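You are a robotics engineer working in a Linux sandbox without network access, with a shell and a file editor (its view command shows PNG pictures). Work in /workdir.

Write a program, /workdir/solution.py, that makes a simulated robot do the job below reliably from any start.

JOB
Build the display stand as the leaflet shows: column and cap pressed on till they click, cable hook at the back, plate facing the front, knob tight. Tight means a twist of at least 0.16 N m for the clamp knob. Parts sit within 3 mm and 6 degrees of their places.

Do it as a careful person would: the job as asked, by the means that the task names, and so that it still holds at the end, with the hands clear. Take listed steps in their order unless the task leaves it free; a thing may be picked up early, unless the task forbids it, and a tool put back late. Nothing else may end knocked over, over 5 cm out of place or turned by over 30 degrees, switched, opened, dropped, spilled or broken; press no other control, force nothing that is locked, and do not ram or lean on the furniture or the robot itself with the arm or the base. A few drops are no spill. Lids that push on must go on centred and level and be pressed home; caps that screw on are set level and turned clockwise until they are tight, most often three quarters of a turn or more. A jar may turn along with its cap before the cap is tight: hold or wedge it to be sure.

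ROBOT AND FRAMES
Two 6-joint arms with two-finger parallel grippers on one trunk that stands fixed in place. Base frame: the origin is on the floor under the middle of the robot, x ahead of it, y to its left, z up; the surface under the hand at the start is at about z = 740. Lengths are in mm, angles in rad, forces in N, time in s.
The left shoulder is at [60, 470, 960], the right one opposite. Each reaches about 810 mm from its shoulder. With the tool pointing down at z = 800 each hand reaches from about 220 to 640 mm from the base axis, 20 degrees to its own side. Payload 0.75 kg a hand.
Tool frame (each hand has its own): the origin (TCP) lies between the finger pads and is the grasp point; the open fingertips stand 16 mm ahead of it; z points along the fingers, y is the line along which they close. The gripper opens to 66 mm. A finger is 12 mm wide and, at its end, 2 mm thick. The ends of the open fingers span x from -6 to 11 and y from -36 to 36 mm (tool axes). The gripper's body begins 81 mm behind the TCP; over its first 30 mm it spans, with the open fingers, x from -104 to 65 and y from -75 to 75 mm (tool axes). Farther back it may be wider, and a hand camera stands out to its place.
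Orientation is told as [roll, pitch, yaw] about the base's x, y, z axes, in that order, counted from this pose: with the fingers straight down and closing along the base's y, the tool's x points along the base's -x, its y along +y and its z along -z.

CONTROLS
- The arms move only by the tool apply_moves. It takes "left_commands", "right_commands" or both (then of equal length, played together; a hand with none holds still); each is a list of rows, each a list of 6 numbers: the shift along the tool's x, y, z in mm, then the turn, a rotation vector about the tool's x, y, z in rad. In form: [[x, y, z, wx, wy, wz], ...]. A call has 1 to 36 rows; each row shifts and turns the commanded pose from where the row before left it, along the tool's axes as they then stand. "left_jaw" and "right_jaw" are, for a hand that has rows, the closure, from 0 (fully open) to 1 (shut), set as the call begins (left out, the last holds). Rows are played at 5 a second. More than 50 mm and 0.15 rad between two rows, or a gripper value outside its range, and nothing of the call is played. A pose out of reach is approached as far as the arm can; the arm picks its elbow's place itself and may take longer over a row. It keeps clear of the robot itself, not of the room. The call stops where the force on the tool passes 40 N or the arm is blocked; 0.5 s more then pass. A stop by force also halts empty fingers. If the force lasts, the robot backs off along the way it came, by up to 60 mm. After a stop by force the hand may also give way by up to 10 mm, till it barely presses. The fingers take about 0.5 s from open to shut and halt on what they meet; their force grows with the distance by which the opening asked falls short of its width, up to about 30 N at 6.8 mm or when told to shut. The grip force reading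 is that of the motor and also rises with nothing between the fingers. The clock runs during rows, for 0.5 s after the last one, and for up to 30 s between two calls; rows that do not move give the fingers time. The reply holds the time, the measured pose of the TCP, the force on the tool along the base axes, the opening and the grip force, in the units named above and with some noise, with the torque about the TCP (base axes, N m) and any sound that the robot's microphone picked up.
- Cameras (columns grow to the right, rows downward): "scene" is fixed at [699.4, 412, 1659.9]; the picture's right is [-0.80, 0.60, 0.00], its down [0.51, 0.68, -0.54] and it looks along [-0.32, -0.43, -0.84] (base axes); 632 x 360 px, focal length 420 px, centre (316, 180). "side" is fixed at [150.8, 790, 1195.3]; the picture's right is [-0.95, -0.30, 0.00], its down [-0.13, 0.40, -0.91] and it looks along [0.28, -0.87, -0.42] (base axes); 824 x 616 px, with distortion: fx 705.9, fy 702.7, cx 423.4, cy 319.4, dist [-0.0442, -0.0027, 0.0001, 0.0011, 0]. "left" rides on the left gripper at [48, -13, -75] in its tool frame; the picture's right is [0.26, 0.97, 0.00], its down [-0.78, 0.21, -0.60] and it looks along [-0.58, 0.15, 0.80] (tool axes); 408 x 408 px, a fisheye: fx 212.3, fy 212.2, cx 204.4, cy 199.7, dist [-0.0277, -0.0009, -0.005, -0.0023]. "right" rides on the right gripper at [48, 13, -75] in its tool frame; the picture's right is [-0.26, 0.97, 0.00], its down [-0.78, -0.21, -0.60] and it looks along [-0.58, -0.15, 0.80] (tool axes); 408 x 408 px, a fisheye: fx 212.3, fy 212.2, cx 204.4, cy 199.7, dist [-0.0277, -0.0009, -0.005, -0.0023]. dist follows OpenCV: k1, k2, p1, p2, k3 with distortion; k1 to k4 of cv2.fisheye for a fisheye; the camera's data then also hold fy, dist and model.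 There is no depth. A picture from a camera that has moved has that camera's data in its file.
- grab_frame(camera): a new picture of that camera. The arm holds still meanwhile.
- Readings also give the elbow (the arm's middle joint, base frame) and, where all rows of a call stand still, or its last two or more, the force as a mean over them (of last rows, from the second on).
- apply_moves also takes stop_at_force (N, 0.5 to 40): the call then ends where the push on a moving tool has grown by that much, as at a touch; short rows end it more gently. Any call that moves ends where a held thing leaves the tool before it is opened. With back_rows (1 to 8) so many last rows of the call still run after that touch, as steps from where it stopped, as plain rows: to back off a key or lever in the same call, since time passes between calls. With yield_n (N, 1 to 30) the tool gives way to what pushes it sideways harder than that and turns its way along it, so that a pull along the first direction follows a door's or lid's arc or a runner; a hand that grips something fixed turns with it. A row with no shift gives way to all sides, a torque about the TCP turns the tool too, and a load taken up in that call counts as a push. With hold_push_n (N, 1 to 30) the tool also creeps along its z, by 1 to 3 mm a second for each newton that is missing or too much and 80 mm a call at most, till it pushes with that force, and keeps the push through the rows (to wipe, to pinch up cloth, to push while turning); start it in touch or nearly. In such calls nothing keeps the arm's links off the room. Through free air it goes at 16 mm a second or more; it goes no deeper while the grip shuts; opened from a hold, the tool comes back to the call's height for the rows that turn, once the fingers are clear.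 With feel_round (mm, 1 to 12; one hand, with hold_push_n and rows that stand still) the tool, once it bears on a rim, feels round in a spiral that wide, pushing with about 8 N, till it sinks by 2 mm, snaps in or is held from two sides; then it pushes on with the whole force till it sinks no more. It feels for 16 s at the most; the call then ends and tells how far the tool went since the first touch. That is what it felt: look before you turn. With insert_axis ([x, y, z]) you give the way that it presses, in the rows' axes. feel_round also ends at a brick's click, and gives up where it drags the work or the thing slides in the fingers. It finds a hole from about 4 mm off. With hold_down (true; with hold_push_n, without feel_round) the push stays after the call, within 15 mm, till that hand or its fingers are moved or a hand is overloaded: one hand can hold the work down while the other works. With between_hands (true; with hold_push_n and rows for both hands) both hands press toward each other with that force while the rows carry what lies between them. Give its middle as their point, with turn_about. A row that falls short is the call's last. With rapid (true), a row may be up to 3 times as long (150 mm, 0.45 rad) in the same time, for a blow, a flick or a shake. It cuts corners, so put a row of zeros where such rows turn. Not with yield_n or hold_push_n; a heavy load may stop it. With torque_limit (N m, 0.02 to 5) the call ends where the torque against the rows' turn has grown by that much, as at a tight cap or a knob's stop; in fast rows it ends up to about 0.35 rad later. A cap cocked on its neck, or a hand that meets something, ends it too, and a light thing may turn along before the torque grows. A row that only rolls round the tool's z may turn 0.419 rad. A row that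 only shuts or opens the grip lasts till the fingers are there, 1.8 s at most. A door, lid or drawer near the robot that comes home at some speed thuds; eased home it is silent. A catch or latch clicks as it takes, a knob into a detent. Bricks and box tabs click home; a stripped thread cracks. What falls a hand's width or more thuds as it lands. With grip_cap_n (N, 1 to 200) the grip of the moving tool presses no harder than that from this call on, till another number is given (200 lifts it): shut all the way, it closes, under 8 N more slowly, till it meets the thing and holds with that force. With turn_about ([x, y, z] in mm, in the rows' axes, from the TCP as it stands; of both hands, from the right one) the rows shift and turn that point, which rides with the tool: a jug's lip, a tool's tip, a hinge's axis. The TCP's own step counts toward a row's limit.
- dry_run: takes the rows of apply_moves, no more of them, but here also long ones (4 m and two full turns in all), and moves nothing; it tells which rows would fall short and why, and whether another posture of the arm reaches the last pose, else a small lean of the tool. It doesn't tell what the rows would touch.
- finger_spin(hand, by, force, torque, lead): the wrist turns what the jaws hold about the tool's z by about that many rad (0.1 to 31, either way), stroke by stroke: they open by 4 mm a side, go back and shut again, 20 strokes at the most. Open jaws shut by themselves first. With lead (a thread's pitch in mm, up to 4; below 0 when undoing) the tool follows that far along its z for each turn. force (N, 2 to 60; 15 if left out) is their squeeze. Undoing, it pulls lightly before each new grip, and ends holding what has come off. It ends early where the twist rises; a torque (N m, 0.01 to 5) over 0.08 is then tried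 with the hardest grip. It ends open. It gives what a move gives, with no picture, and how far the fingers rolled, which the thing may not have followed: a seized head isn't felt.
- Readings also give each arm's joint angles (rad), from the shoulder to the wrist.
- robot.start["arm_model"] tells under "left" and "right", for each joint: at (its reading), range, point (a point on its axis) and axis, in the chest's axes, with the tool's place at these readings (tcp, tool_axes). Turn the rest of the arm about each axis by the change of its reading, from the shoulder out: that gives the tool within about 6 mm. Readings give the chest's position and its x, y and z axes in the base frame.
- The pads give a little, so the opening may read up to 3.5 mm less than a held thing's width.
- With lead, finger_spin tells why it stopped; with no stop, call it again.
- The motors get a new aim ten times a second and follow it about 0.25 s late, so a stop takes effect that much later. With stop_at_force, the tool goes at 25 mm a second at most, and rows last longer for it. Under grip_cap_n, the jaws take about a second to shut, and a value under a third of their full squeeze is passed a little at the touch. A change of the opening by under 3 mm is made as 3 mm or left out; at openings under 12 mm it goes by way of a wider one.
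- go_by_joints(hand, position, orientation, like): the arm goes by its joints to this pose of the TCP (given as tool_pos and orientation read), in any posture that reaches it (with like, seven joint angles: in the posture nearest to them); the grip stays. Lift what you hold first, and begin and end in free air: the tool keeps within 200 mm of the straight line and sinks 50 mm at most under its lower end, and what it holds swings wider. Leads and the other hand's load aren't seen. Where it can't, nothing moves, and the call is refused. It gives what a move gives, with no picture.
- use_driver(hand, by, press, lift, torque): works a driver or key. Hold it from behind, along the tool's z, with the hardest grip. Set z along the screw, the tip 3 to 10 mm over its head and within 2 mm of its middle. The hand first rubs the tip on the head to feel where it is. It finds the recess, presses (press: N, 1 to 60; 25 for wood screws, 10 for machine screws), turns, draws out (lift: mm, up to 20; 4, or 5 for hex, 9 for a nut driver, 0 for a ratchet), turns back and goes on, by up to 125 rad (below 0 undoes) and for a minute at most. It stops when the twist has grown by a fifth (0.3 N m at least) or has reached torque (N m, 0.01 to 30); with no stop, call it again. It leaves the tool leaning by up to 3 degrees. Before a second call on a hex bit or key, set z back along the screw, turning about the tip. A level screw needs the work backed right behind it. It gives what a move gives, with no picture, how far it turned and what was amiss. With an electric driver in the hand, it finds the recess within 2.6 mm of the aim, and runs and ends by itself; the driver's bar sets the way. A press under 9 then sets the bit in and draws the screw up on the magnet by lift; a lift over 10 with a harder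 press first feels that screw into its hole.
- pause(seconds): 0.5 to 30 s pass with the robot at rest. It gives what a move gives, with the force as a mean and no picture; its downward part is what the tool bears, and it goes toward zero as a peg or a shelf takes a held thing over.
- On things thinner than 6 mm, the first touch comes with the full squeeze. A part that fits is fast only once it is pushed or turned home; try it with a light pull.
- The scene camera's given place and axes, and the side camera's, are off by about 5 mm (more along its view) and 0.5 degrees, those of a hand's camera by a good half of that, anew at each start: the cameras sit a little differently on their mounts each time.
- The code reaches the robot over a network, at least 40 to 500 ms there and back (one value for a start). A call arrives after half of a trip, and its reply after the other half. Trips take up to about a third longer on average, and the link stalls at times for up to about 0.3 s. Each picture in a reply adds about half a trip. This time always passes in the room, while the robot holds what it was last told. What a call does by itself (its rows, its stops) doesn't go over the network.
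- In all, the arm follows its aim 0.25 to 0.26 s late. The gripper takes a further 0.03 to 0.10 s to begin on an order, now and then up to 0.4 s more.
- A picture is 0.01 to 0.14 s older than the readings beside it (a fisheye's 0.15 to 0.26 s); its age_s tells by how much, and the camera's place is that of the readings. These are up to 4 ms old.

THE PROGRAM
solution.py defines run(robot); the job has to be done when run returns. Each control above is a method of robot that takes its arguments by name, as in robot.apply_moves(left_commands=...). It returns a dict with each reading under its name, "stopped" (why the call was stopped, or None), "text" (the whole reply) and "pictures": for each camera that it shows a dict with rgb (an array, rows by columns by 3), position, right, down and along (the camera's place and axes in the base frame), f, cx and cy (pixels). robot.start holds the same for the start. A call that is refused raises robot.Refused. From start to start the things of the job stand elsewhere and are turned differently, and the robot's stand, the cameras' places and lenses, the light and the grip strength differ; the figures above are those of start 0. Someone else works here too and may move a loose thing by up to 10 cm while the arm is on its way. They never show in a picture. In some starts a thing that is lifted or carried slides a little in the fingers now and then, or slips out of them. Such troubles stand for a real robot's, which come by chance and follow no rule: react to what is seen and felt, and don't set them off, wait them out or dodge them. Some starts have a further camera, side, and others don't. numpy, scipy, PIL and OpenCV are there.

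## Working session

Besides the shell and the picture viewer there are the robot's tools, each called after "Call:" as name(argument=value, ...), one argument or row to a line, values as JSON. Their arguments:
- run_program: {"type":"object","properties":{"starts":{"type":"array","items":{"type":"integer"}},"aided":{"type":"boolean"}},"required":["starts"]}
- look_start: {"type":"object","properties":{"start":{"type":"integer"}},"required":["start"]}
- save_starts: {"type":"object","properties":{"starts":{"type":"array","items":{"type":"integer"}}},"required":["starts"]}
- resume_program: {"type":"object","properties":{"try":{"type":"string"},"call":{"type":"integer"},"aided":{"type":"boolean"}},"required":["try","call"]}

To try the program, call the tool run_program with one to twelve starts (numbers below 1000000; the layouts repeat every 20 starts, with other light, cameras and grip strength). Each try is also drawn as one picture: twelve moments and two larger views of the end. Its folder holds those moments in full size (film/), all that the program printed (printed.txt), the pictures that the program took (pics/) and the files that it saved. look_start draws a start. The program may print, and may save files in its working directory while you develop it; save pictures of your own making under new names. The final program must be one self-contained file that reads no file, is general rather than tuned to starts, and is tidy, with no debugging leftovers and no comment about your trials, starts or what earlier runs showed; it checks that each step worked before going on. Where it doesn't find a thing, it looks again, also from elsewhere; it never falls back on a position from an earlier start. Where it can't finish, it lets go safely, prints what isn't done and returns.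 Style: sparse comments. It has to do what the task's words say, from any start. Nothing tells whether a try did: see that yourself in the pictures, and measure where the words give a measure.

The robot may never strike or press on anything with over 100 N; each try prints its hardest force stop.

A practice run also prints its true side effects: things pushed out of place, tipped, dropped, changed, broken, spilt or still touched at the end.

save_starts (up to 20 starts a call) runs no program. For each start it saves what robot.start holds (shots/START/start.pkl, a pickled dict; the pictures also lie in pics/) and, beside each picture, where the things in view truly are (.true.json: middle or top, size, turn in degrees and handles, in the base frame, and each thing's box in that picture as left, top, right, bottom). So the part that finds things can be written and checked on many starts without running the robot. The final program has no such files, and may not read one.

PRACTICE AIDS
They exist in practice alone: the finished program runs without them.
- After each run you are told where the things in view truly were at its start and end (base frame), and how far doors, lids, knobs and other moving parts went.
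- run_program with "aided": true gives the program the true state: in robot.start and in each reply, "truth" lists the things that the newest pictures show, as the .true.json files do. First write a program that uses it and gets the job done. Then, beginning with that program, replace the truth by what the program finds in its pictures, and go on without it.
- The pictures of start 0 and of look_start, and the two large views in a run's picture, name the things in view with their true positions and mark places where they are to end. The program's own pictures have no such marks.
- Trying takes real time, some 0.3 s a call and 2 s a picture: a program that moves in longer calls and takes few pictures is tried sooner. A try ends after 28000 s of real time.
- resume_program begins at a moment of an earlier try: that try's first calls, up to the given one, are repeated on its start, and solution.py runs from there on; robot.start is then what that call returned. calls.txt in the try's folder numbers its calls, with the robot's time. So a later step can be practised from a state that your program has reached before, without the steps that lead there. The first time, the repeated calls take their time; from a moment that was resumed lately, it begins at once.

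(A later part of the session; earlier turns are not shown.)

```bash
cd /workdir && ls && wc -l src/* && cat build.py && cat exp/dbg.py && nproc && free -g
```

```text
D.json
build.py
colours.pkl
dev.py
ed.py
exp
lay
ld.py
old
pics
rp.py
runs
sets2.pkl
shots
show.py
solution.py
src
start0
t1.py
t10.py
t11.py
t12.py
t13.py
t14.py
t15.py
t16.py
t2.py
t3.py
t4.py
t5.py
t6.py
t7.py
t8.py
t9.py
truth.py
undist.py
   177 src/arm.py
   221 src/belief.py
   379 src/find.py
   152 src/geo.py
    24 src/head.py
   327 src/job.py
    91 src/kin.py
   112 src/parts.py
   360 src/plan.py
   139 src/room.py
   179 src/shape.py
   105 src/view.py
   202 src/work.py
  2468 total
import os,sys
ORDER='head geo shape parts view belief arm room find plan work job'.split()
def source(mods=None):
    return ''.join(open(f'/workdir/src/{m}.py').read() for m in (mods or ORDER) if os.path.exists(f'/workdir/src/{m}.py'))
if __name__=='__main__' and sys.argv[0].endswith('build.py'):
    s=source()+''.join('\n\n'+open(f'/workdir/exp/{e}.py').read() for e in sys.argv[1:])
    compile(s,'solution.py','exec'); open('/workdir/solution.py','w').write(s.rstrip()+'\n')
import time
LOG=[]; T0=time.time(); FROM=None; SNAP=True
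def pr(*a): print(f'[{JOB.robot.n}]',*a,flush=True)
def fmt(T): return f'({T[0,3]:.1f},{T[1,3]:.1f},{T[2,3]:.1f} y{np.degrees(heading(T)):.1f} t{np.degrees(lean(T)):.1f})'
def f6(d): return '['+' '.join(f'{x:.1f}' for x in d*spread_of(1,57.3))+']'
def overlay(view,items,scale=2,gamma=0.7):
    im=cv2.resize((255*(view.rgb/255.)**gamma).astype(np.uint8),None,fx=scale,fy=scale,interpolation=cv2.INTER_CUBIC)
    for shape,X,others in items:
        p,t,m,w,c=view.edges(shape,X,others)
        if not len(p): continue
        uv,n,J=view.linearise(X,p,t,m); o,st=view.search(uv,n,1)
        for q,a,b in zip(uv,o,st):
            cv2.circle(im,tuple(((q+0.5)*scale*16-8).astype(int)),12,(0,255,0) if abs(a)<0.8 and b>0.3 else (255,0,255),-1,cv2.LINE_AA,4)
    return im
def snap(view,things,tag):
    im=overlay(view,[(t.shape,inv(view.node.T)@t.where(),[(o.shape,o.where()) for o in things if o is not t]) for t in things])
    cv2.imwrite(f'v{JOB.robot.n:04d}_{tag}.jpg',im[...,::-1])
def wrap_method(cls,name,before=None,after=None):
    f=getattr(cls,name)
    def g(s,*a,**k):
        m=before(s,*a,**k) if before else None
        r=f(s,*a,**k)
        if after: after(r,m,s,*a,**k)
        return r
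    setattr(cls,name,g)
def true_of(kind,near):
    c=[t for t in JOB.robot.truth or [] if NAMES.get(t['name'],[0])[0]==kind]
    if not c: return ''
    t=min(c,key=lambda t:norm(t['centre']-near[:3,3])); return f"true{t['centre']} y{t['yaw']-90:.0f} t{t['tilt']} mine{apply(near,NAMES[t['name']][1]).round(0)}"
def _refit(r,m,s,view,thing):
    pr(f'    refit {thing.kind} {r:.2f} moved {f6(difference(m,thing.T))}')
    if SNAP: snap(view,s.things,thing.kind)
wrap_method(Scene,'refit',lambda s,v,t:t.T,_refit)
def _cf(r,m,s,view,thing,*a):
    pr(f'    seen on post {thing.kind} {r:.2f} {fmt(thing.T)}',true_of(thing.kind,thing.where())); snap(view,s.things,'post_'+thing.kind)
wrap_method(Scene,'choose_fit',None,_cf)
wrap_method(Scene,'find',None,lambda r,m,s,kinds,views,*a:pr('  find',kinds,len(views),'views; missing',r))
def _call(r,m,s,control,**o):
    for l in r['text'].split('\n'):
        if not l.startswith(('t:','left_','right_','chest','stops so far')) and 'joints allow' not in l and l.strip(): pr('   >>',l[:200])
wrap_method(Arm,'call',None,_call)
def _settle(r,m,s,G,*a,**k): pr(f'    settle {r:.1f} in {JOB.robot.n-m} calls {f6(difference(G,s.where()))}')
wrap_method(Arm,'settle',lambda s,*a,**k:JOB.robot.n,_settle)
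wrap_method(Worker,'reach',lambda s,arm,part,tool,w:pr(f'  reach {arm.name} {part.kind} at {fmt(part.where())} tilt {np.degrees(tilt(part.where()@tool)):.0f} q {arm.solve(part.where()@tool)}',true_of(part.kind,part.where())))
wrap_method(Worker,'pick',None,lambda r,m,s,arm,part,tool,w:pr(f'  picked width {arm.width} off {f6(difference(pose(PAD),part.T@tool@pose(PAD)))}'))
wrap_method(Worker,'put',lambda s,arm,spot:pr('  put',fmt(spot)))
wrap_method(Worker,'drag',lambda s,arm,foot,tool,path:pr('  drag',fmt(path[0]),fmt(path[-1])),lambda r,m,s,arm,foot,*a:pr('  dragged',fmt(foot.T),true_of('foot',foot.T)))
CUR={}
def _inst(s,step,arm,seat,low): CUR.update(step=step,seat=seat); pr(f'  install {step.kind} {arm.name} low {low:.0f} entry {step.entry:.0f} tilt {np.degrees(tilt(s.part(step.base).where()@seat@inv(arm.held.T))):.0f}')
wrap_method(Job,'install',_inst,lambda r,m,s,*a:CUR.clear())
def _look(r,m,s,arm,*d):
    if CUR and arm.held: pr('     on seat',f6(difference(s.part(CUR['step'].base).where()@CUR['seat'],arm.held.where())))
wrap_method(Worker,'look',None,_look)
wrap_method(Arm,'exert',None,lambda r,m,s,G,forces,*a,**k:pr(f'    exert {norm(forces[0]):.0f} d {(s.where()-G)[:3,3].round(1)} F {JOB.robot.last[s.name+"_force"]}'))
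wrap_method(Job,'roll',None,lambda r,m,s,arm,h,roll,**k:pr(f'    roll h {h:.1f} to {arm.q[5]:.2f} twist {arm.twist} w {arm.width}'))
wrap_method(Job,'twist_home',None,lambda r,m,s,arm:pr(f'    twist_home {r} {arm.q[5]:.2f} twist {arm.twist}'))
wrap_method(Job,'swivel',lambda s,p,a:pr(f'  swivel {np.degrees(a):.1f}'))
class Stop(Exception): pass
TROUBLES=[0]; MOST=4
def _rec(s,t):
    TROUBLES[0]+=t is not None
    if TROUBLES[0]>MOST: raise Stop()
wrap_method(Worker,'recover',_rec)
def _adv(s,*a):
    name=a[0].kind if a else 'near'; ck_save(s,name); pr('==',name,f'real {time.time()-T0:.0f} sim {JOB.robot.t:.0f}')
wrap_method(Job,'advance',_adv); wrap_method(Job,'draw_near',_adv)
def run(robot):
    try: run2(robot)
    except Stop: print('STOPPED: too many troubles')
def run2(robot):
    global JOB
    if FROM:
        JOB=ck_load(robot,FROM); steps=JOB.steps
        try:
            if FROM.endswith('near.pkl'): JOB.persist(JOB.draw_near,10)
            for step in steps[JOB.done:]:
                JOB.persist(functools.partial(JOB.advance,step),18); print('on:',step.kind); JOB.done+=1
        except Trouble as t: print('gave up',t)
        JOB.clear_hands()
    else:
        JOB=Job(Counter(robot)); JOB.run()
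    pr('end',f'real {time.time()-T0:.0f}')
2
               total        used        free      shared  buff/cache   available
Mem:               3           0           3           0           0           3
Swap:              0           0           0
```

```bash
cd /workdir && cat src/head.py src/geo.py src/parts.py src/arm.py src/room.py
```

```text
"""Builds the display stand with two arms, guided by the cameras on their hands."""
import contextlib
import functools
import itertools

import cv2
import numpy as np
from scipy import ndimage
from scipy.spatial import ConvexHull
from scipy.spatial.transform import Rotation

TABLE, BOARD_TOP = 740.0, 748.0
UP = np.array([0.0, 0.0, 1.0])
DOWN = np.diag([-1.0, 1.0, -1.0])


class Trouble(Exception):
    """A step did not work out as planned."""


class Defeat(Exception):
    """The job cannot be finished."""


# Geometry

def unit(v):
    v = np.asarray(v, float)
    return v / (np.linalg.norm(v, axis=-1, keepdims=True) + 1e-12)


def norm(v):
    return np.linalg.norm(v, axis=-1)


def dot(a, b):
    return np.einsum("...i,...i->...", a, b)


def wrap(a, period=2 * np.pi):
    return (a + period / 2) % period - period / 2


def about(axis, angle):
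    i, j = (axis + 1) % 3, (axis + 2) % 3
    R = np.zeros(np.shape(angle) + (3, 3))
    R[..., axis, axis] = 1
    R[..., i, i] = R[..., j, j] = np.cos(angle)
    R[..., j, i], R[..., i, j] = np.sin(angle), -np.sin(angle)
    return R


def rx(angle):
    return about(0, angle)


def ry(angle):
    return about(1, angle)


def rz(angle):
    return about(2, angle)


def rotvec(w):
    return Rotation.from_rotvec(np.array(w, float)).as_matrix()


def pose(p=(0, 0, 0), R=np.eye(3)):
    T = np.zeros(np.broadcast_shapes(np.shape(p)[:-1], R.shape[:-2]) + (4, 4))
    T[..., :3, :3], T[..., :3, 3], T[..., 3, 3] = R, p, 1
    return T


def inv(T):
    R = np.swapaxes(T[..., :3, :3], -1, -2)
    return pose(-(R @ T[..., :3, 3:])[..., 0], R)


def apply(T, P):
    shift = T[..., :3, 3] if np.ndim(P) == 1 else T[..., None, :3, 3]
    return np.asarray(P, float) @ np.swapaxes(T[..., :3, :3], -1, -2) + shift


def difference(A, B):
    D = inv(A) @ B
    return np.concatenate([D[..., :3, 3], Rotation.from_matrix(D[..., :3, :3]).as_rotvec()], -1)


def moved(T, d):
    return T @ pose(d[..., :3], rotvec(d[..., 3:]))


def raised(T, height):
    return pose(np.multiply.outer(height, UP)) @ T


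def backed(T, distance):
    return T @ pose(np.multiply.outer(distance, -UP))


def adjoint(T):
    R = T[:3, :3]
    return np.block([[R, np.cross(T[:3, 3], R.T).T], [np.zeros((3, 3)), R]])


def heading(T):
    return np.arctan2(T[..., 1, 0], T[..., 0, 0])


def lean(T):
    return np.arccos(np.clip(T[..., 2, 2], -1, 1))


def aim(p, yaw=0.0, tilt=0.0):
    """A tool pose whose fingers point down, and by the tilt toward the yaw."""
    return pose(p, rz(yaw) @ ry(-np.asarray(tilt)) @ DOWN)


def line(A, B, step=8.0, turn=0.06):
    d = difference(A, B)
    count = int(max(norm(d[:3]) / step, norm(d[3:]) / turn)) + 1
    return moved(A, np.linspace(0, 1, count + 1)[1:, None] * d)


# Arm kinematics

UPPER, FORE, HAND, ELBOW_OFFSET = 305.9, 300.0, 199.7, 0.197
WRIST_TO_TOOL = np.array([[0.0, 0, 1], [0, 1, 0], [-1, 0, 0]])
SIDE = {"left": -1.0, "right": 1.0}
LOWEST = np.array([-2.9, -1.7, ELBOW_OFFSET + 0.3, -2.9, -1.7, -2.93])
HIGHEST = np.array([2.9, 1.17, 2.85, 2.9, 2.1, 2.93])


def shoulder(hand):
    return np.array([60.0, -470.0 * SIDE[hand], 960.0])


def links(hand, q):
    """The poses of the forearm, at the elbow, and of the tool."""
    s = SIDE[hand]
    plane = rz(s * q[..., 0])
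    elbow = shoulder(hand) + (plane @ ry(q[..., 1] + ELBOW_OFFSET))[..., 2] * UPPER
    fore = plane @ ry(q[..., 1] + q[..., 2] - np.pi / 2)
    R = fore @ rx(s * q[..., 3]) @ ry(q[..., 4]) @ rx(s * q[..., 5]) @ WRIST_TO_TOOL
    return pose(elbow, fore), pose(elbow + fore[..., 0] * FORE + R[..., 2] * HAND, R)


def forward(hand, q):
    return links(hand, q)[1]


def inverse(hand, T, near=None):
    """Joint angles for tool poses; out of reach, the elbow comes out straight."""
    s = SIDE[hand]
    w = T[..., :3, 3] - T[..., :3, 2] * HAND - shoulder(hand)
    d = norm(w).clip(20, UPPER + FORE - 1e-6)
    azimuth = np.arctan2(w[..., 1], w[..., 0])
    bend = np.pi - np.arccos((UPPER ** 2 + FORE ** 2 - d * d) / (2 * UPPER * FORE))
    rise = np.arcsin(unit(w)[..., 2]) + np.arccos((UPPER ** 2 + d * d - FORE ** 2) / (2 * UPPER * d))
    M = np.swapaxes(rz(azimuth) @ ry(bend - rise), -1, -2) @ T[..., :3, :3] @ WRIST_TO_TOOL.T
    q = np.stack([s * azimuth, np.pi / 2 - ELBOW_OFFSET - rise, bend + ELBOW_OFFSET,
                  s * np.arctan2(M[..., 1, 0], -M[..., 2, 0]), np.arccos(np.clip(M[..., 0, 0], -1, 1)),
                  s * np.arctan2(M[..., 0, 1], M[..., 0, 2])], -1)
    flip = np.abs(q[..., 3]) > 2.2 if near is None else np.abs(q[..., 3] - near[..., 3]) > np.pi / 2
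    return np.where(flip[..., None], wrap(q * [1, 1, 1, 1, -1, 1] + [0, 0, 0, np.pi, 0, np.pi]), q)


def strain(q, lenient=False):
    """A cost that grows toward a stretched arm or a straight wrist, and is infinite beyond the joints' range."""
    cost = 8 * np.clip(0.8 - q[..., 2], 0, None) ** 2 + 25 * np.clip(0.45 - np.abs(q[..., 4]), 0, None) ** 2
    cost = cost + 0.03 * (q[..., 3] ** 2 + q[..., 5] ** 2) + 0.3 * (q[..., 4] < 0)
    margin = lenient * np.array([0, 0, 0.17, 0, 0, 0.08])
    return np.where(((q > LOWEST - margin) & (q < HIGHEST + margin)).all(-1), cost, np.inf)


# The parts, in mm: each has its origin at the bottom of its bore or stub, and x toward the stand's front

FOOT_TOP, STUB_TOP, COLUMN_LENGTH, STUD_X, STUD_TOP = 14.0, 56.0, 200.0, 70.0, 79.0
# In how many turns about its upright axis a part looks the same
TURNS = {"foot": 1, "column": 4, "boot": 4, "clip": 1, "spacer": 4, "arm": 1, "washer": 12, "plate": 1, "cap": 4,
         "knob": 12}
REVERSIBLE = ("spacer", "washer")


def disc(r):
    return square(2 * r, r), r


def sleeve(width, height, r=4.5, taper=0.0):
    s = Shape()
    s.prism(square(width, r), r, 0, height, taper=taper, bore=(square(37.5, 0.5), 0.5))
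    return s


def make_shapes():
    s = {name: Shape() for name in ("column", "washer", "plate", "cap", "knob")}
    s["board"] = Shape(3.0)
    s["board"].prism(rect(-150.2, 150.2, -320.4, 320.4, 13), 13, -8, 0, fillet=1.0, rims=(0.3, 1), sides=0)
    s["foot"] = Shape(2.0)
    s["foot"].prism(np.array([[119.5, -78.3], [119.5, 78.3], [-9.4, 49.4], [-9.4, -49.4]]), 25.5, 0, FOOT_TOP,
                    fillet=3.0, rims=(0.4, 1))
    s["foot"].prism(square(28.7, 0.3), 0.3, FOOT_TOP, 48.2, fillet=0.1, rims=(0.5, 0))
    s["foot"].prism(square(28.7, 0.3), 0.3, 48.2, STUB_TOP, taper=1.75, fillet=0.1, rims=(0, 1))
    bore = square(29.3, 0.5), 0.5
    s["column"].prism(square(36, 4), 4, 0, COLUMN_LENGTH, fillet=0.3, bore=bore)
    s["column"].rim(square(36, 4), 4, 12, 1, 0, 0, 1, painted=True)
    s["boot"] = sleeve(56.4, 19.8, taper=5.0)
    s["clip"] = sleeve(47, 14)
    s["clip"].wire(lift([[-23.5, -12], [-42, -12], [-47.4, -6.4], [-47.4, 6.4], [-42, 12], [-32, 12]], 7), 2.8)
    s["spacer"] = sleeve(45, 35, 4.2)
    s["arm"] = sleeve(49, 34.2)
    s["arm"].prism(rect(22, STUD_X, -13, 13, 0.1), 0.1, 0, 34.2, sides=0)
    s["arm"].prism(square(26, 13) + [STUD_X, 0], 13, 0, 34.2)
    s["arm"].prism(square(7.2, 3.6) + [STUD_X, 0], 3.6, 34.2, STUD_TOP, rims=(0, 1))
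    s["washer"].prism(*disc(12.9), 0, 5, bore=disc(4.3))
    s["plate"].prism(*disc(12.9), 0, 26.2, bore=disc(4.1))
    s["plate"].prism(rect(7, 46, -7, 7, 0.5), 0.5, 0, 26.2, sides=0)
    s["plate"].prism(square(92, 9), 9, 45, 48.2, frame=pose([0, 0, 13.2], ry(np.pi / 2)), fillet=0.5)
    s["cap"].prism(square(27, 1), 1, 0, 6, rims=(0.5, 0))
    s["cap"].prism(square(37, 3.7), 3.7, 6, 18, fillet=2.0)
    s["knob"].prism(*disc(15.7), 5, 17, bore=disc(3.9))
    s["knob"].prism(*disc(9), 0, 5, bore=disc(3.9), rims=(0.3, 0), sides=0)
    return {name: shape.done() for name, shape in s.items()}


def make_finger():
    """One finger, with y counted from its gripping face."""
    s = Shape()
    s.solid([[7.6, 0, 16], [-1.1, 0, 15.4], [7.6, 1.5, 16], [-1.1, 1.5, 15.4], [10.1, 3.95, 12], [-25.1, 6.9, -52],
             [19.5, 6, -40], [19.5, 26, -40], [-22, 7.5, -60], [-22, 26, -60], [20, 8, -60], [20, 26, -60]])
    s.solid([[x, y, z] for y in (7.5, 26.5) for x, z in ((19, -40), (26, -46), (29.5, -52), (28, -58), (19, -62))])
    s.box(-18, 21, 8, 26.5, -81, -60)
    return s.done()


def make_gripper():
    s = Shape()
    for box in ((-22, 24, -75, 75, -100, -78), (36, 66, -28, 28, -98, -70),
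                (-104, -58, -22, 22, -135, -92), (-60, -20, -15, 15, -135, -105),
                (-25, 30, -30, 30, -160, -100), (-25, 25, -25, 25, -220, -160)):
        s.box(*box)
    return s.done()


def finger_edges(width):
    s = Shape(1.0)
    s.corners = [FINGER.points]
    for side in (1, -1):
        for a, b, n1, n2, weight in (([7.6, 0.05, 16], [-1.1, 0, 15.4], [0, -1, 0], [0, 0, 1], 2),
                                     ([-1.75, 0.37, 12], [-25.1, 6.9, -52], [0, -1, 0.1], [-1, 0, 0.3], 1),
                                     ([10.1, 3.95, 12], [17.5, 20.1, -25], [1, 0, 0.2], [0, 1, 0.3], 1)):
            flip, shift = np.array([1, side, 1]), np.array([0, width / 2, 0])
            s.edge((a + shift) * flip, (b + shift) * flip, n1 * flip, n2 * flip, weight=weight)
    return s.done()


def block(*box):
    s = Shape()
    s.box(*box)
    return s.done()


def inner_middle(shape):
    points = shape.centre + shape.half * np.random.default_rng(0).uniform(-1, 1, (20000, 3))
    return points[shape.distance(points) < 0].mean(0)


def ways_to_lie(kind):
    """The poses in which a part can lie on level ground, with its middle over the origin; the upright one first."""
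    planes, middle = planes_of(SHAPES[kind].points), MIDDLES[kind]
    found = {}
    for plane in planes[np.argsort(planes[:, 2])]:
        down, height = plane[:3], -plane @ np.r_[middle, 1]
        R = Rotation.align_vectors([-UP], [down])[0].as_matrix()
        around = middle + (rz(np.arange(8) * np.pi / 4) @ [2, 0, -height]) @ R
        if (around @ planes[:, :3].T + planes[:, 3]).max() < 0.02:
            key = tuple(down.round(1) + 0.0) if TURNS[kind] == 1 else round(down[2], 1)
            found.setdefault(key, pose(height * UP, R) @ pose(-middle))
    return [T for T in found.values() if T[2, 2] > -0.9 or kind not in REVERSIBLE]


SHAPES = make_shapes()
MIDDLES = {kind: inner_middle(shape) for kind, shape in SHAPES.items()}
RESTS = {kind: ways_to_lie(kind) for kind in TURNS}
FINGER, GRIPPER = make_finger(), make_gripper()


# One arm: its calibration and its moves

DRIFT = spread_of(0.5, 0.003)
FRICTION_LAG = np.array([0.005, 0.013, 0.007, 0.003, 0.002, 0.003])
SCATTER = np.array([0.002, 0.003, 0.003, 0.008, 0.006, 0.008])
STIFFNESS = np.array([70.0, 160.0, 200.0, 55.0, 75.0, 28.0])
OPEN = 66.0
# The middle of the pads, and the end of the shut fingers
PAD, TIP = np.array([3.0, 0.0, 10.0]), np.array([3.3, 0.0, 15.7])


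def camera_pose(picture):
    axes = np.c_[picture["right"], picture["down"], picture["along"]]
    return pose(picture["position"], Rotation.from_matrix(axes).as_matrix())


class Arm:
    def __init__(self, robot, belief, name):
        self.robot, self.belief, self.name = robot, belief, name
        self.root = pose(shoulder(name) - 127 * UP)
        self.offsets = Offsets(belief, np.zeros(6), np.full(6, 0.027))
        self.base = Node(belief, self.root, spread_of(2.5, 0.006))
        self.flange = Node(belief, pose([-1, 0.3, 0]), spread_of(1.5, 0.008))
        self.drift = Node(belief, pose(), DRIFT)
        self.reading = None
        self.note(robot.start)
        self.command = self.reading
        self.given_mount = inv(self.reading) @ camera_pose(robot.start["pictures"][name])
        self.mount = Node(belief, self.given_mount, spread_of(2.5, 0.006))
        self.bias, self.lag = np.zeros(6), FRICTION_LAG.copy()
        self.doubt = np.array([np.diag([0.006, 0.25 * lag]) ** 2 for lag in FRICTION_LAG])
        self.partner = self.held = self.held_width = None
        self.heard = ""

    def note(self, reply):
        value = {key[len(self.name) + 1:]: v for key, v in reply.items() if key.startswith(self.name + "_")}
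        self.set_reading(pose(value["tool_pos"], Rotation.from_euler("xyz", value["orientation"]).as_matrix() @ DOWN))
        self.angles = np.delete(np.array(value["joint angles"], float), 2)
        self.width, self.twist = value["width"], value["moment"][2]

    def set_reading(self, T):
        if self.reading is not None:
            d = difference(self.reading, T)
            self.drift.fade(pose(), DRIFT, np.exp(-(norm(d[:3]) + 150 * norm(d[3:])) / 250))
        self.reading = T

    def call(self, control, **options):
        reply = getattr(self.robot, control)(**options)
        for arm in (self, self.partner):
            arm.note(reply)
        self.heard += " ".join(line for line in reply["text"].splitlines() if line.startswith("heard"))
        return reply

    # The true pose of the tool

    def place(self):
        q = self.angles + self.offsets.T
        T = forward(self.name, q)
        J = np.zeros((6, STATES))
        J[:, self.offsets.slot] = difference(T, forward(self.name, q + 1e-5 * np.eye(6))).T / 1e-5
        rest = inv(self.root) @ self.reading @ inv(forward(self.name, self.angles))
        return self.base.guess() @ rest @ Guess(T, J) @ self.flange.guess() @ self.drift.guess()

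    def where(self):
        return self.links(self.q)[1]

    @property
    def q(self):
        return inverse(self.name, self.reading, self.angles)

    def links(self, q):
        fore, tool = self.base.T @ inv(self.root) @ np.array(links(self.name, q + self.offsets.T))
        return fore, tool @ self.flange.T @ self.drift.T

    def solve(self, G, near=None):
        """The joint readings at which the tool is truly at the poses G."""
        T = self.root @ inv(self.base.T) @ G @ inv(self.flange.T @ self.drift.T)
        return inverse(self.name, T, near) - self.offsets.T

    def picture(self):
        picture = self.robot.grab_frame(camera=self.name)["pictures"][self.name]
        self.set_reading(camera_pose(picture) @ inv(self.given_mount))
        return self.view(picture)

    def view(self, picture):
        node = Node(self.belief, self.place() @ self.mount.guess(), spread_of(0.05, 0.0004))
        return View(picture, node, self.mount.T, self.width)

    # Moves

    def play(self, poses, opening=None, check=True, **options):
        """Commands these poses, one a row. Returns why the robot stopped, or None."""
        poses = np.concatenate([line(a, b, 48, 0.41 if norm(difference(a, b)[:5]) < 1e-7 else 0.145)
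                                for a, b in zip([self.command, *poses], poses)])
        if opening is not None:
            options[self.name + "_jaw"] = float(np.clip(1 - opening / OPEN, 0, 1))
        for part in np.array_split(poses, (len(poses) + 35) // 36):
            rows = difference(np.concatenate([[self.command], part[:-1]]), part).round(7)
            reply = self.call("apply_moves", **{self.name + "_commands": rows.tolist()}, **options)
            stopped = reply["stopped"] or ("out of reach" if "out of reach" in reply["text"] else None)
            self.command = self.reading if stopped else part[-1]
            if check and self.lost_hold():
                raise Trouble(f"the {self.held.kind} slipped out of the fingers")
            if stopped:
                return stopped
        return None

    def lost_hold(self):
        return self.held is not None and self.width < self.held_width - 8

    def follow(self, path, opening=None, learn=True, **options):
        """Runs through joint readings, leading each moving joint by its friction, then lets the joints rest."""
        side = np.clip(np.diff(np.vstack([self.q, path]), axis=0) / 0.0006, -1, 1)
        lead = path + self.bias + side * self.lag
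        self.doubt[:, 0, 0] += min(0.001 + 0.015 * norm((path[-1] - self.q)[:5]), 0.007) ** 2
        self.doubt[:, 1, 1] += (0.03 * FRICTION_LAG) ** 2
        stopped = self.play(forward(self.name, np.vstack([lead, lead[-1], path[-1] + self.bias])), opening, **options)
        if learn and not stopped:
            self.learn(np.clip(path[-1] - self.q, -0.02, 0.02), side[-1])
        return stopped

    def learn(self, short, side):
        """Adapts each joint's sag and friction to how far it fell short, coming from the given side."""
        H = np.c_[np.ones(6), side]
        spread = dot(self.doubt, H[:, None])
        gain = spread * ((np.abs(side) == 1) / (dot(H, spread) + SCATTER ** 2))[:, None]
        self.bias = np.clip(self.bias + gain[:, 0] * short, -0.04, 0.04)
        self.lag = np.clip(self.lag + gain[:, 1] * short, 0.5 * FRICTION_LAG, 1.8 * FRICTION_LAG)
        self.doubt -= gain[:, :, None] * spread[:, None]

    def straight(self, G, step=8.0, **options):
        return self.follow(self.chain(line(self.where(), G, step)), **options)

    def chain(self, poses, near=None):
        path = [self.q if near is None else near]
        for G in poses:
            path.append(self.solve(G, path[-1]))
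        return np.array(path[1:])

    def settle(self, G, tolerance, point=PAD, tries=3):
        """Corrects the tool's pose till a point of it is within the tolerance; height counts for less."""
        for attempt in range(tries + 1):
            T = self.where()
            error = norm((apply(G, point) - apply(T, point)) * [1, 1, 0.5])
            turn = norm(difference(T, G)[3:])
            if (error < tolerance and turn < 0.02) or attempt == tries:
                return error
            goal = pose(apply(G, point), T[:3, :3]) @ pose(-point) if turn < 0.012 else G
            self.follow(self.solve(goal, self.q)[None])

    def deflection(self, q, force, point=np.zeros(3)):
        """How far the soft joints must be commanded past q for a point of the tool to exert a force."""
        spots = apply(forward(self.name, q + 1e-5 * np.r_[np.zeros((1, 6)), np.eye(6)]), point)
        return (spots[1:] - spots[0]) @ force / 1e-5 / 1000 / STIFFNESS

    def exert(self, G, forces, point=np.zeros(3), **options):
        """Aims at the pose G while pushing with each of the forces in turn, one a row."""
        q = self.solve(G, self.q)
        return self.play(forward(self.name, np.array([q + self.bias + self.deflection(q, f, point) for f in forces])),
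                         **options)

    def relax(self):
        self.play(line(self.command, forward(self.name, self.q + self.bias), 10))

    def roll(self, angle, step, **options):
        turns = np.linspace(0, angle, int(abs(angle) / step) + 2)[1:]
        return self.play(self.command @ pose(R=rz(turns)), **options)

    def grip(self, opening):
        self.play([self.command] * 3, opening)

    def feel_for_hole(self):
        down = (-UP @ self.where()[:3, :3]).tolist()
        self.call("apply_moves", **{self.name + "_commands": [[0] * 6] * 2}, hold_push_n=4, feel_round=3.5, insert_axis=down)
        self.command = self.reading


# Keeping clear of things

FAR = 30.0
FLOOR = block(-500, 1500, -1500, 1500, 0, TABLE)
PLATFORM = block(-200, 185, -600, 600, 700, 836)
FOREARM = block(0, FORE + 25, -32, 32, -32, 32)
JAWS = block(-25, 30, -60, 60, -80, 16)


class Cloud:
    """Points on a body, each with a margin, in small groups."""

    def __init__(self, points, margins, cell=30.0, size=16):
        group = np.unique(np.floor(points / cell), axis=0, return_inverse=True)[1].ravel()
        members = [np.flatnonzero(group == g) for g in range(group.max() + 1)]
        index = np.array([np.resize(m[i:i + size], size) for m in members for i in range(0, len(m), size)])
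        self.points, self.margins = points[index], np.broadcast_to(margins, len(points))[index]
        self.centres = self.points.mean(1)
        self.radii = (norm(self.points - self.centres[:, None]) + self.margins).max(1)

    def gap(self, poses, obstacles, limit=FAR):
        """For each pose of the body, its distance from the obstacles, up to the limit."""
        best = np.full(len(poses), float(limit))
        for shape, T in obstacles:
            local = inv(T) @ poses
            outside = np.clip(np.abs(apply(local, self.centres) - shape.centre) - shape.half, 0, None)
            i, j = np.nonzero(norm(outside) < self.radii + limit)
            if len(i):
                np.minimum.at(best, i, (shape.distance(apply(local[i], self.points[j])) - self.margins[j]).min(1))
        return best


def finger_cloud():
    fine, coarse = FINGER.skin(4), FINGER.skin(9)
    return np.r_[fine[fine[:, 2] > -10], coarse[coarse[:, 2] <= -10]]


FINGER_POINTS, GRIPPER_POINTS = finger_cloud(), GRIPPER.skin(12)
FOREARM_CLOUD = Cloud(np.outer(np.arange(0, FORE + 1, 20), [1, 0, 0]), 36.0)
SKINS = {kind: shape.skin(6) for kind, shape in SHAPES.items() if kind != "board"}


def hand_cloud(width, held=None):
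    """The hand with its fingers this far apart, and the part that it holds."""
    finger = FINGER_POINTS + [0, width / 2, 0]
    points = np.r_[finger, finger * [1, -1, 1], GRIPPER_POINTS]
    margins = np.clip(-points[:, 2] / 16, 0, 6)
    if held:
        skin = apply(held.T, SKINS[held.kind])
        points, margins = np.r_[points, skin], np.r_[margins, np.zeros(len(skin))]
    return Cloud(points, margins)


empty_hand = functools.cache(hand_cloud)


def bodies(arm):
    fore, tool = arm.links(arm.q)
    return [(GRIPPER, tool), (JAWS, tool), (FOREARM, fore)]


class Room:
    def __init__(self):
        self.things, self.fixtures = [], []
        self.random = np.random.default_rng(0)

    def obstacles(self, skip=()):
        things = [(t.shape, t.where()) for t in self.things if t not in skip and t.root().parent is None]
        return [(FLOOR, pose()), (PLATFORM, pose())] + self.fixtures + things

    def gap(self, arm, q, cloud, obstacles, limit=FAR):
        fore, tool = arm.links(q)
        return np.minimum(cloud.gap(tool, obstacles, limit), FOREARM_CLOUD.gap(fore, obstacles, limit))

    def route(self, arm, goal, cloud, margin=20.0):
        """Joint readings, a row apart, that lead to the goal through free air."""
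        obstacles = self.obstacles() + bodies(arm.partner)
        ends = np.array([arm.q, goal])
        tools = arm.links(ends)[1]
        room_at_ends = self.gap(arm, ends, cloud, obstacles)
        known = {}

        def free(i, j):
            if (i, j) not in known:
                path = joint_line(arm.name, stops[i], stops[j], 14, 0.1)
                away = [norm(difference(T, arm.links(path)[1]) * spread_of(1, 100)) for T in tools]
                need = np.minimum(margin, np.min(room_at_ends[:, None] - 1 + 0.2 * np.array(away), 0))
                known[i, j] = (self.gap(arm, path, cloud, obstacles) >= need).all()
            return known[i, j]

        stops = list(ends)
        for extra in (0, 10, 30, 60):
            while len(stops) < 2 + extra:
                share = self.random.choice([0, 1, self.random.random()])
                T = forward(arm.name, ends[0] + share * (ends[1] - ends[0]))
                T[:3, 3] += self.random.normal(size=3) * extra + UP * self.random.uniform(20, 200)
                T[:2, 3] += unit((shoulder(arm.name) - T[:3, 3])[:2]) * self.random.uniform(0, 120)
                q = inverse(arm.name, T, ends[0] + share * (ends[1] - ends[0]))
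                if np.isfinite(strain(q)):
                    stops.append(q)
            length = norm((np.array(stops)[:, None] - stops) * [1, 1, 1, 0.5, 0.5, 0.3]) + 0.05
            ways = [(0, 1)] + [(0, i, 1) for i in range(2, len(stops))]
            ways += [(0, i, j, 1) for i, j in itertools.permutations(range(2, len(stops)), 2)]
            for way in sorted(ways, key=lambda w: length[w[:-1], w[1:]].sum()):
                legs = sorted(zip(way, way[1:]), key=lambda leg: min(leg))
                if all(known.get(leg, True) for leg in legs) and all(free(*leg) for leg in legs):
                    return np.concatenate([joint_line(arm.name, stops[i], stops[j]) for i, j in zip(way, way[1:])])
        raise Trouble(f"no free way for the {arm.name} arm")

    def travel(self, arm, goal, opening=None):
        if not np.isfinite(strain(goal, True)):
            raise Trouble(f"the {arm.name} arm cannot reach that far")
        path = self.route(arm, goal, hand_cloud(max(opening or 0, arm.width), arm.held))
        eased = np.vstack([(arm.q + path[0]) / 2, path[:-1], (3 * path[-1] + np.vstack([arm.q, path])[-2]) / 4, goal])
        stopped = arm.follow(eased, opening)
        if stopped or np.abs(arm.q - goal).max() > 0.15:
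            raise Trouble(f"the {arm.name} arm did not arrive ({stopped or 'other posture'})")

    def withdraw(self, arm):
        """Draws the hand straight out into free air."""
        T, cloud, obstacles = arm.where(), hand_cloud(arm.width, arm.held), self.obstacles()
        back, home = -T[:3, 2], unit((shoulder(arm.name) - T[:3, 3]) * [1, 1, 0])
        best = -np.inf, T
        for length, way in itertools.product((60, 90, 120), (back, UP, back + unit(back * [1, 1, 0]), back + home)):
            G = pose(length * unit(way)) @ T
            path = arm.chain(line(T, G, 5))
            gap = self.gap(arm, np.vstack([arm.q, path]), cloud, obstacles)
            merit = min(gap[-1], 15) + 5 * min(gap.min() - min(gap[0], 4), 0) - length / 30 - min(strain(path[-1]), 20)
            best = max(best, (merit, G), key=lambda b: b[0])
        arm.straight(best[1], learn=False)


def joint_line(hand, a, b, step=26.0, turn=0.12):
    T = forward(hand, a + np.linspace(0, 1, 9)[:, None] * (b - a))
    d = difference(T[:-1], T[1:])
    count = int(8 * max(norm(d[:, :3]).max() / step, norm(d[:, 3:]).max() / turn, np.abs(b - a).max() / 8 / 0.15)) + 1
    return a + np.linspace(0, 1, count + 1)[1:, None] * (b - a)
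```

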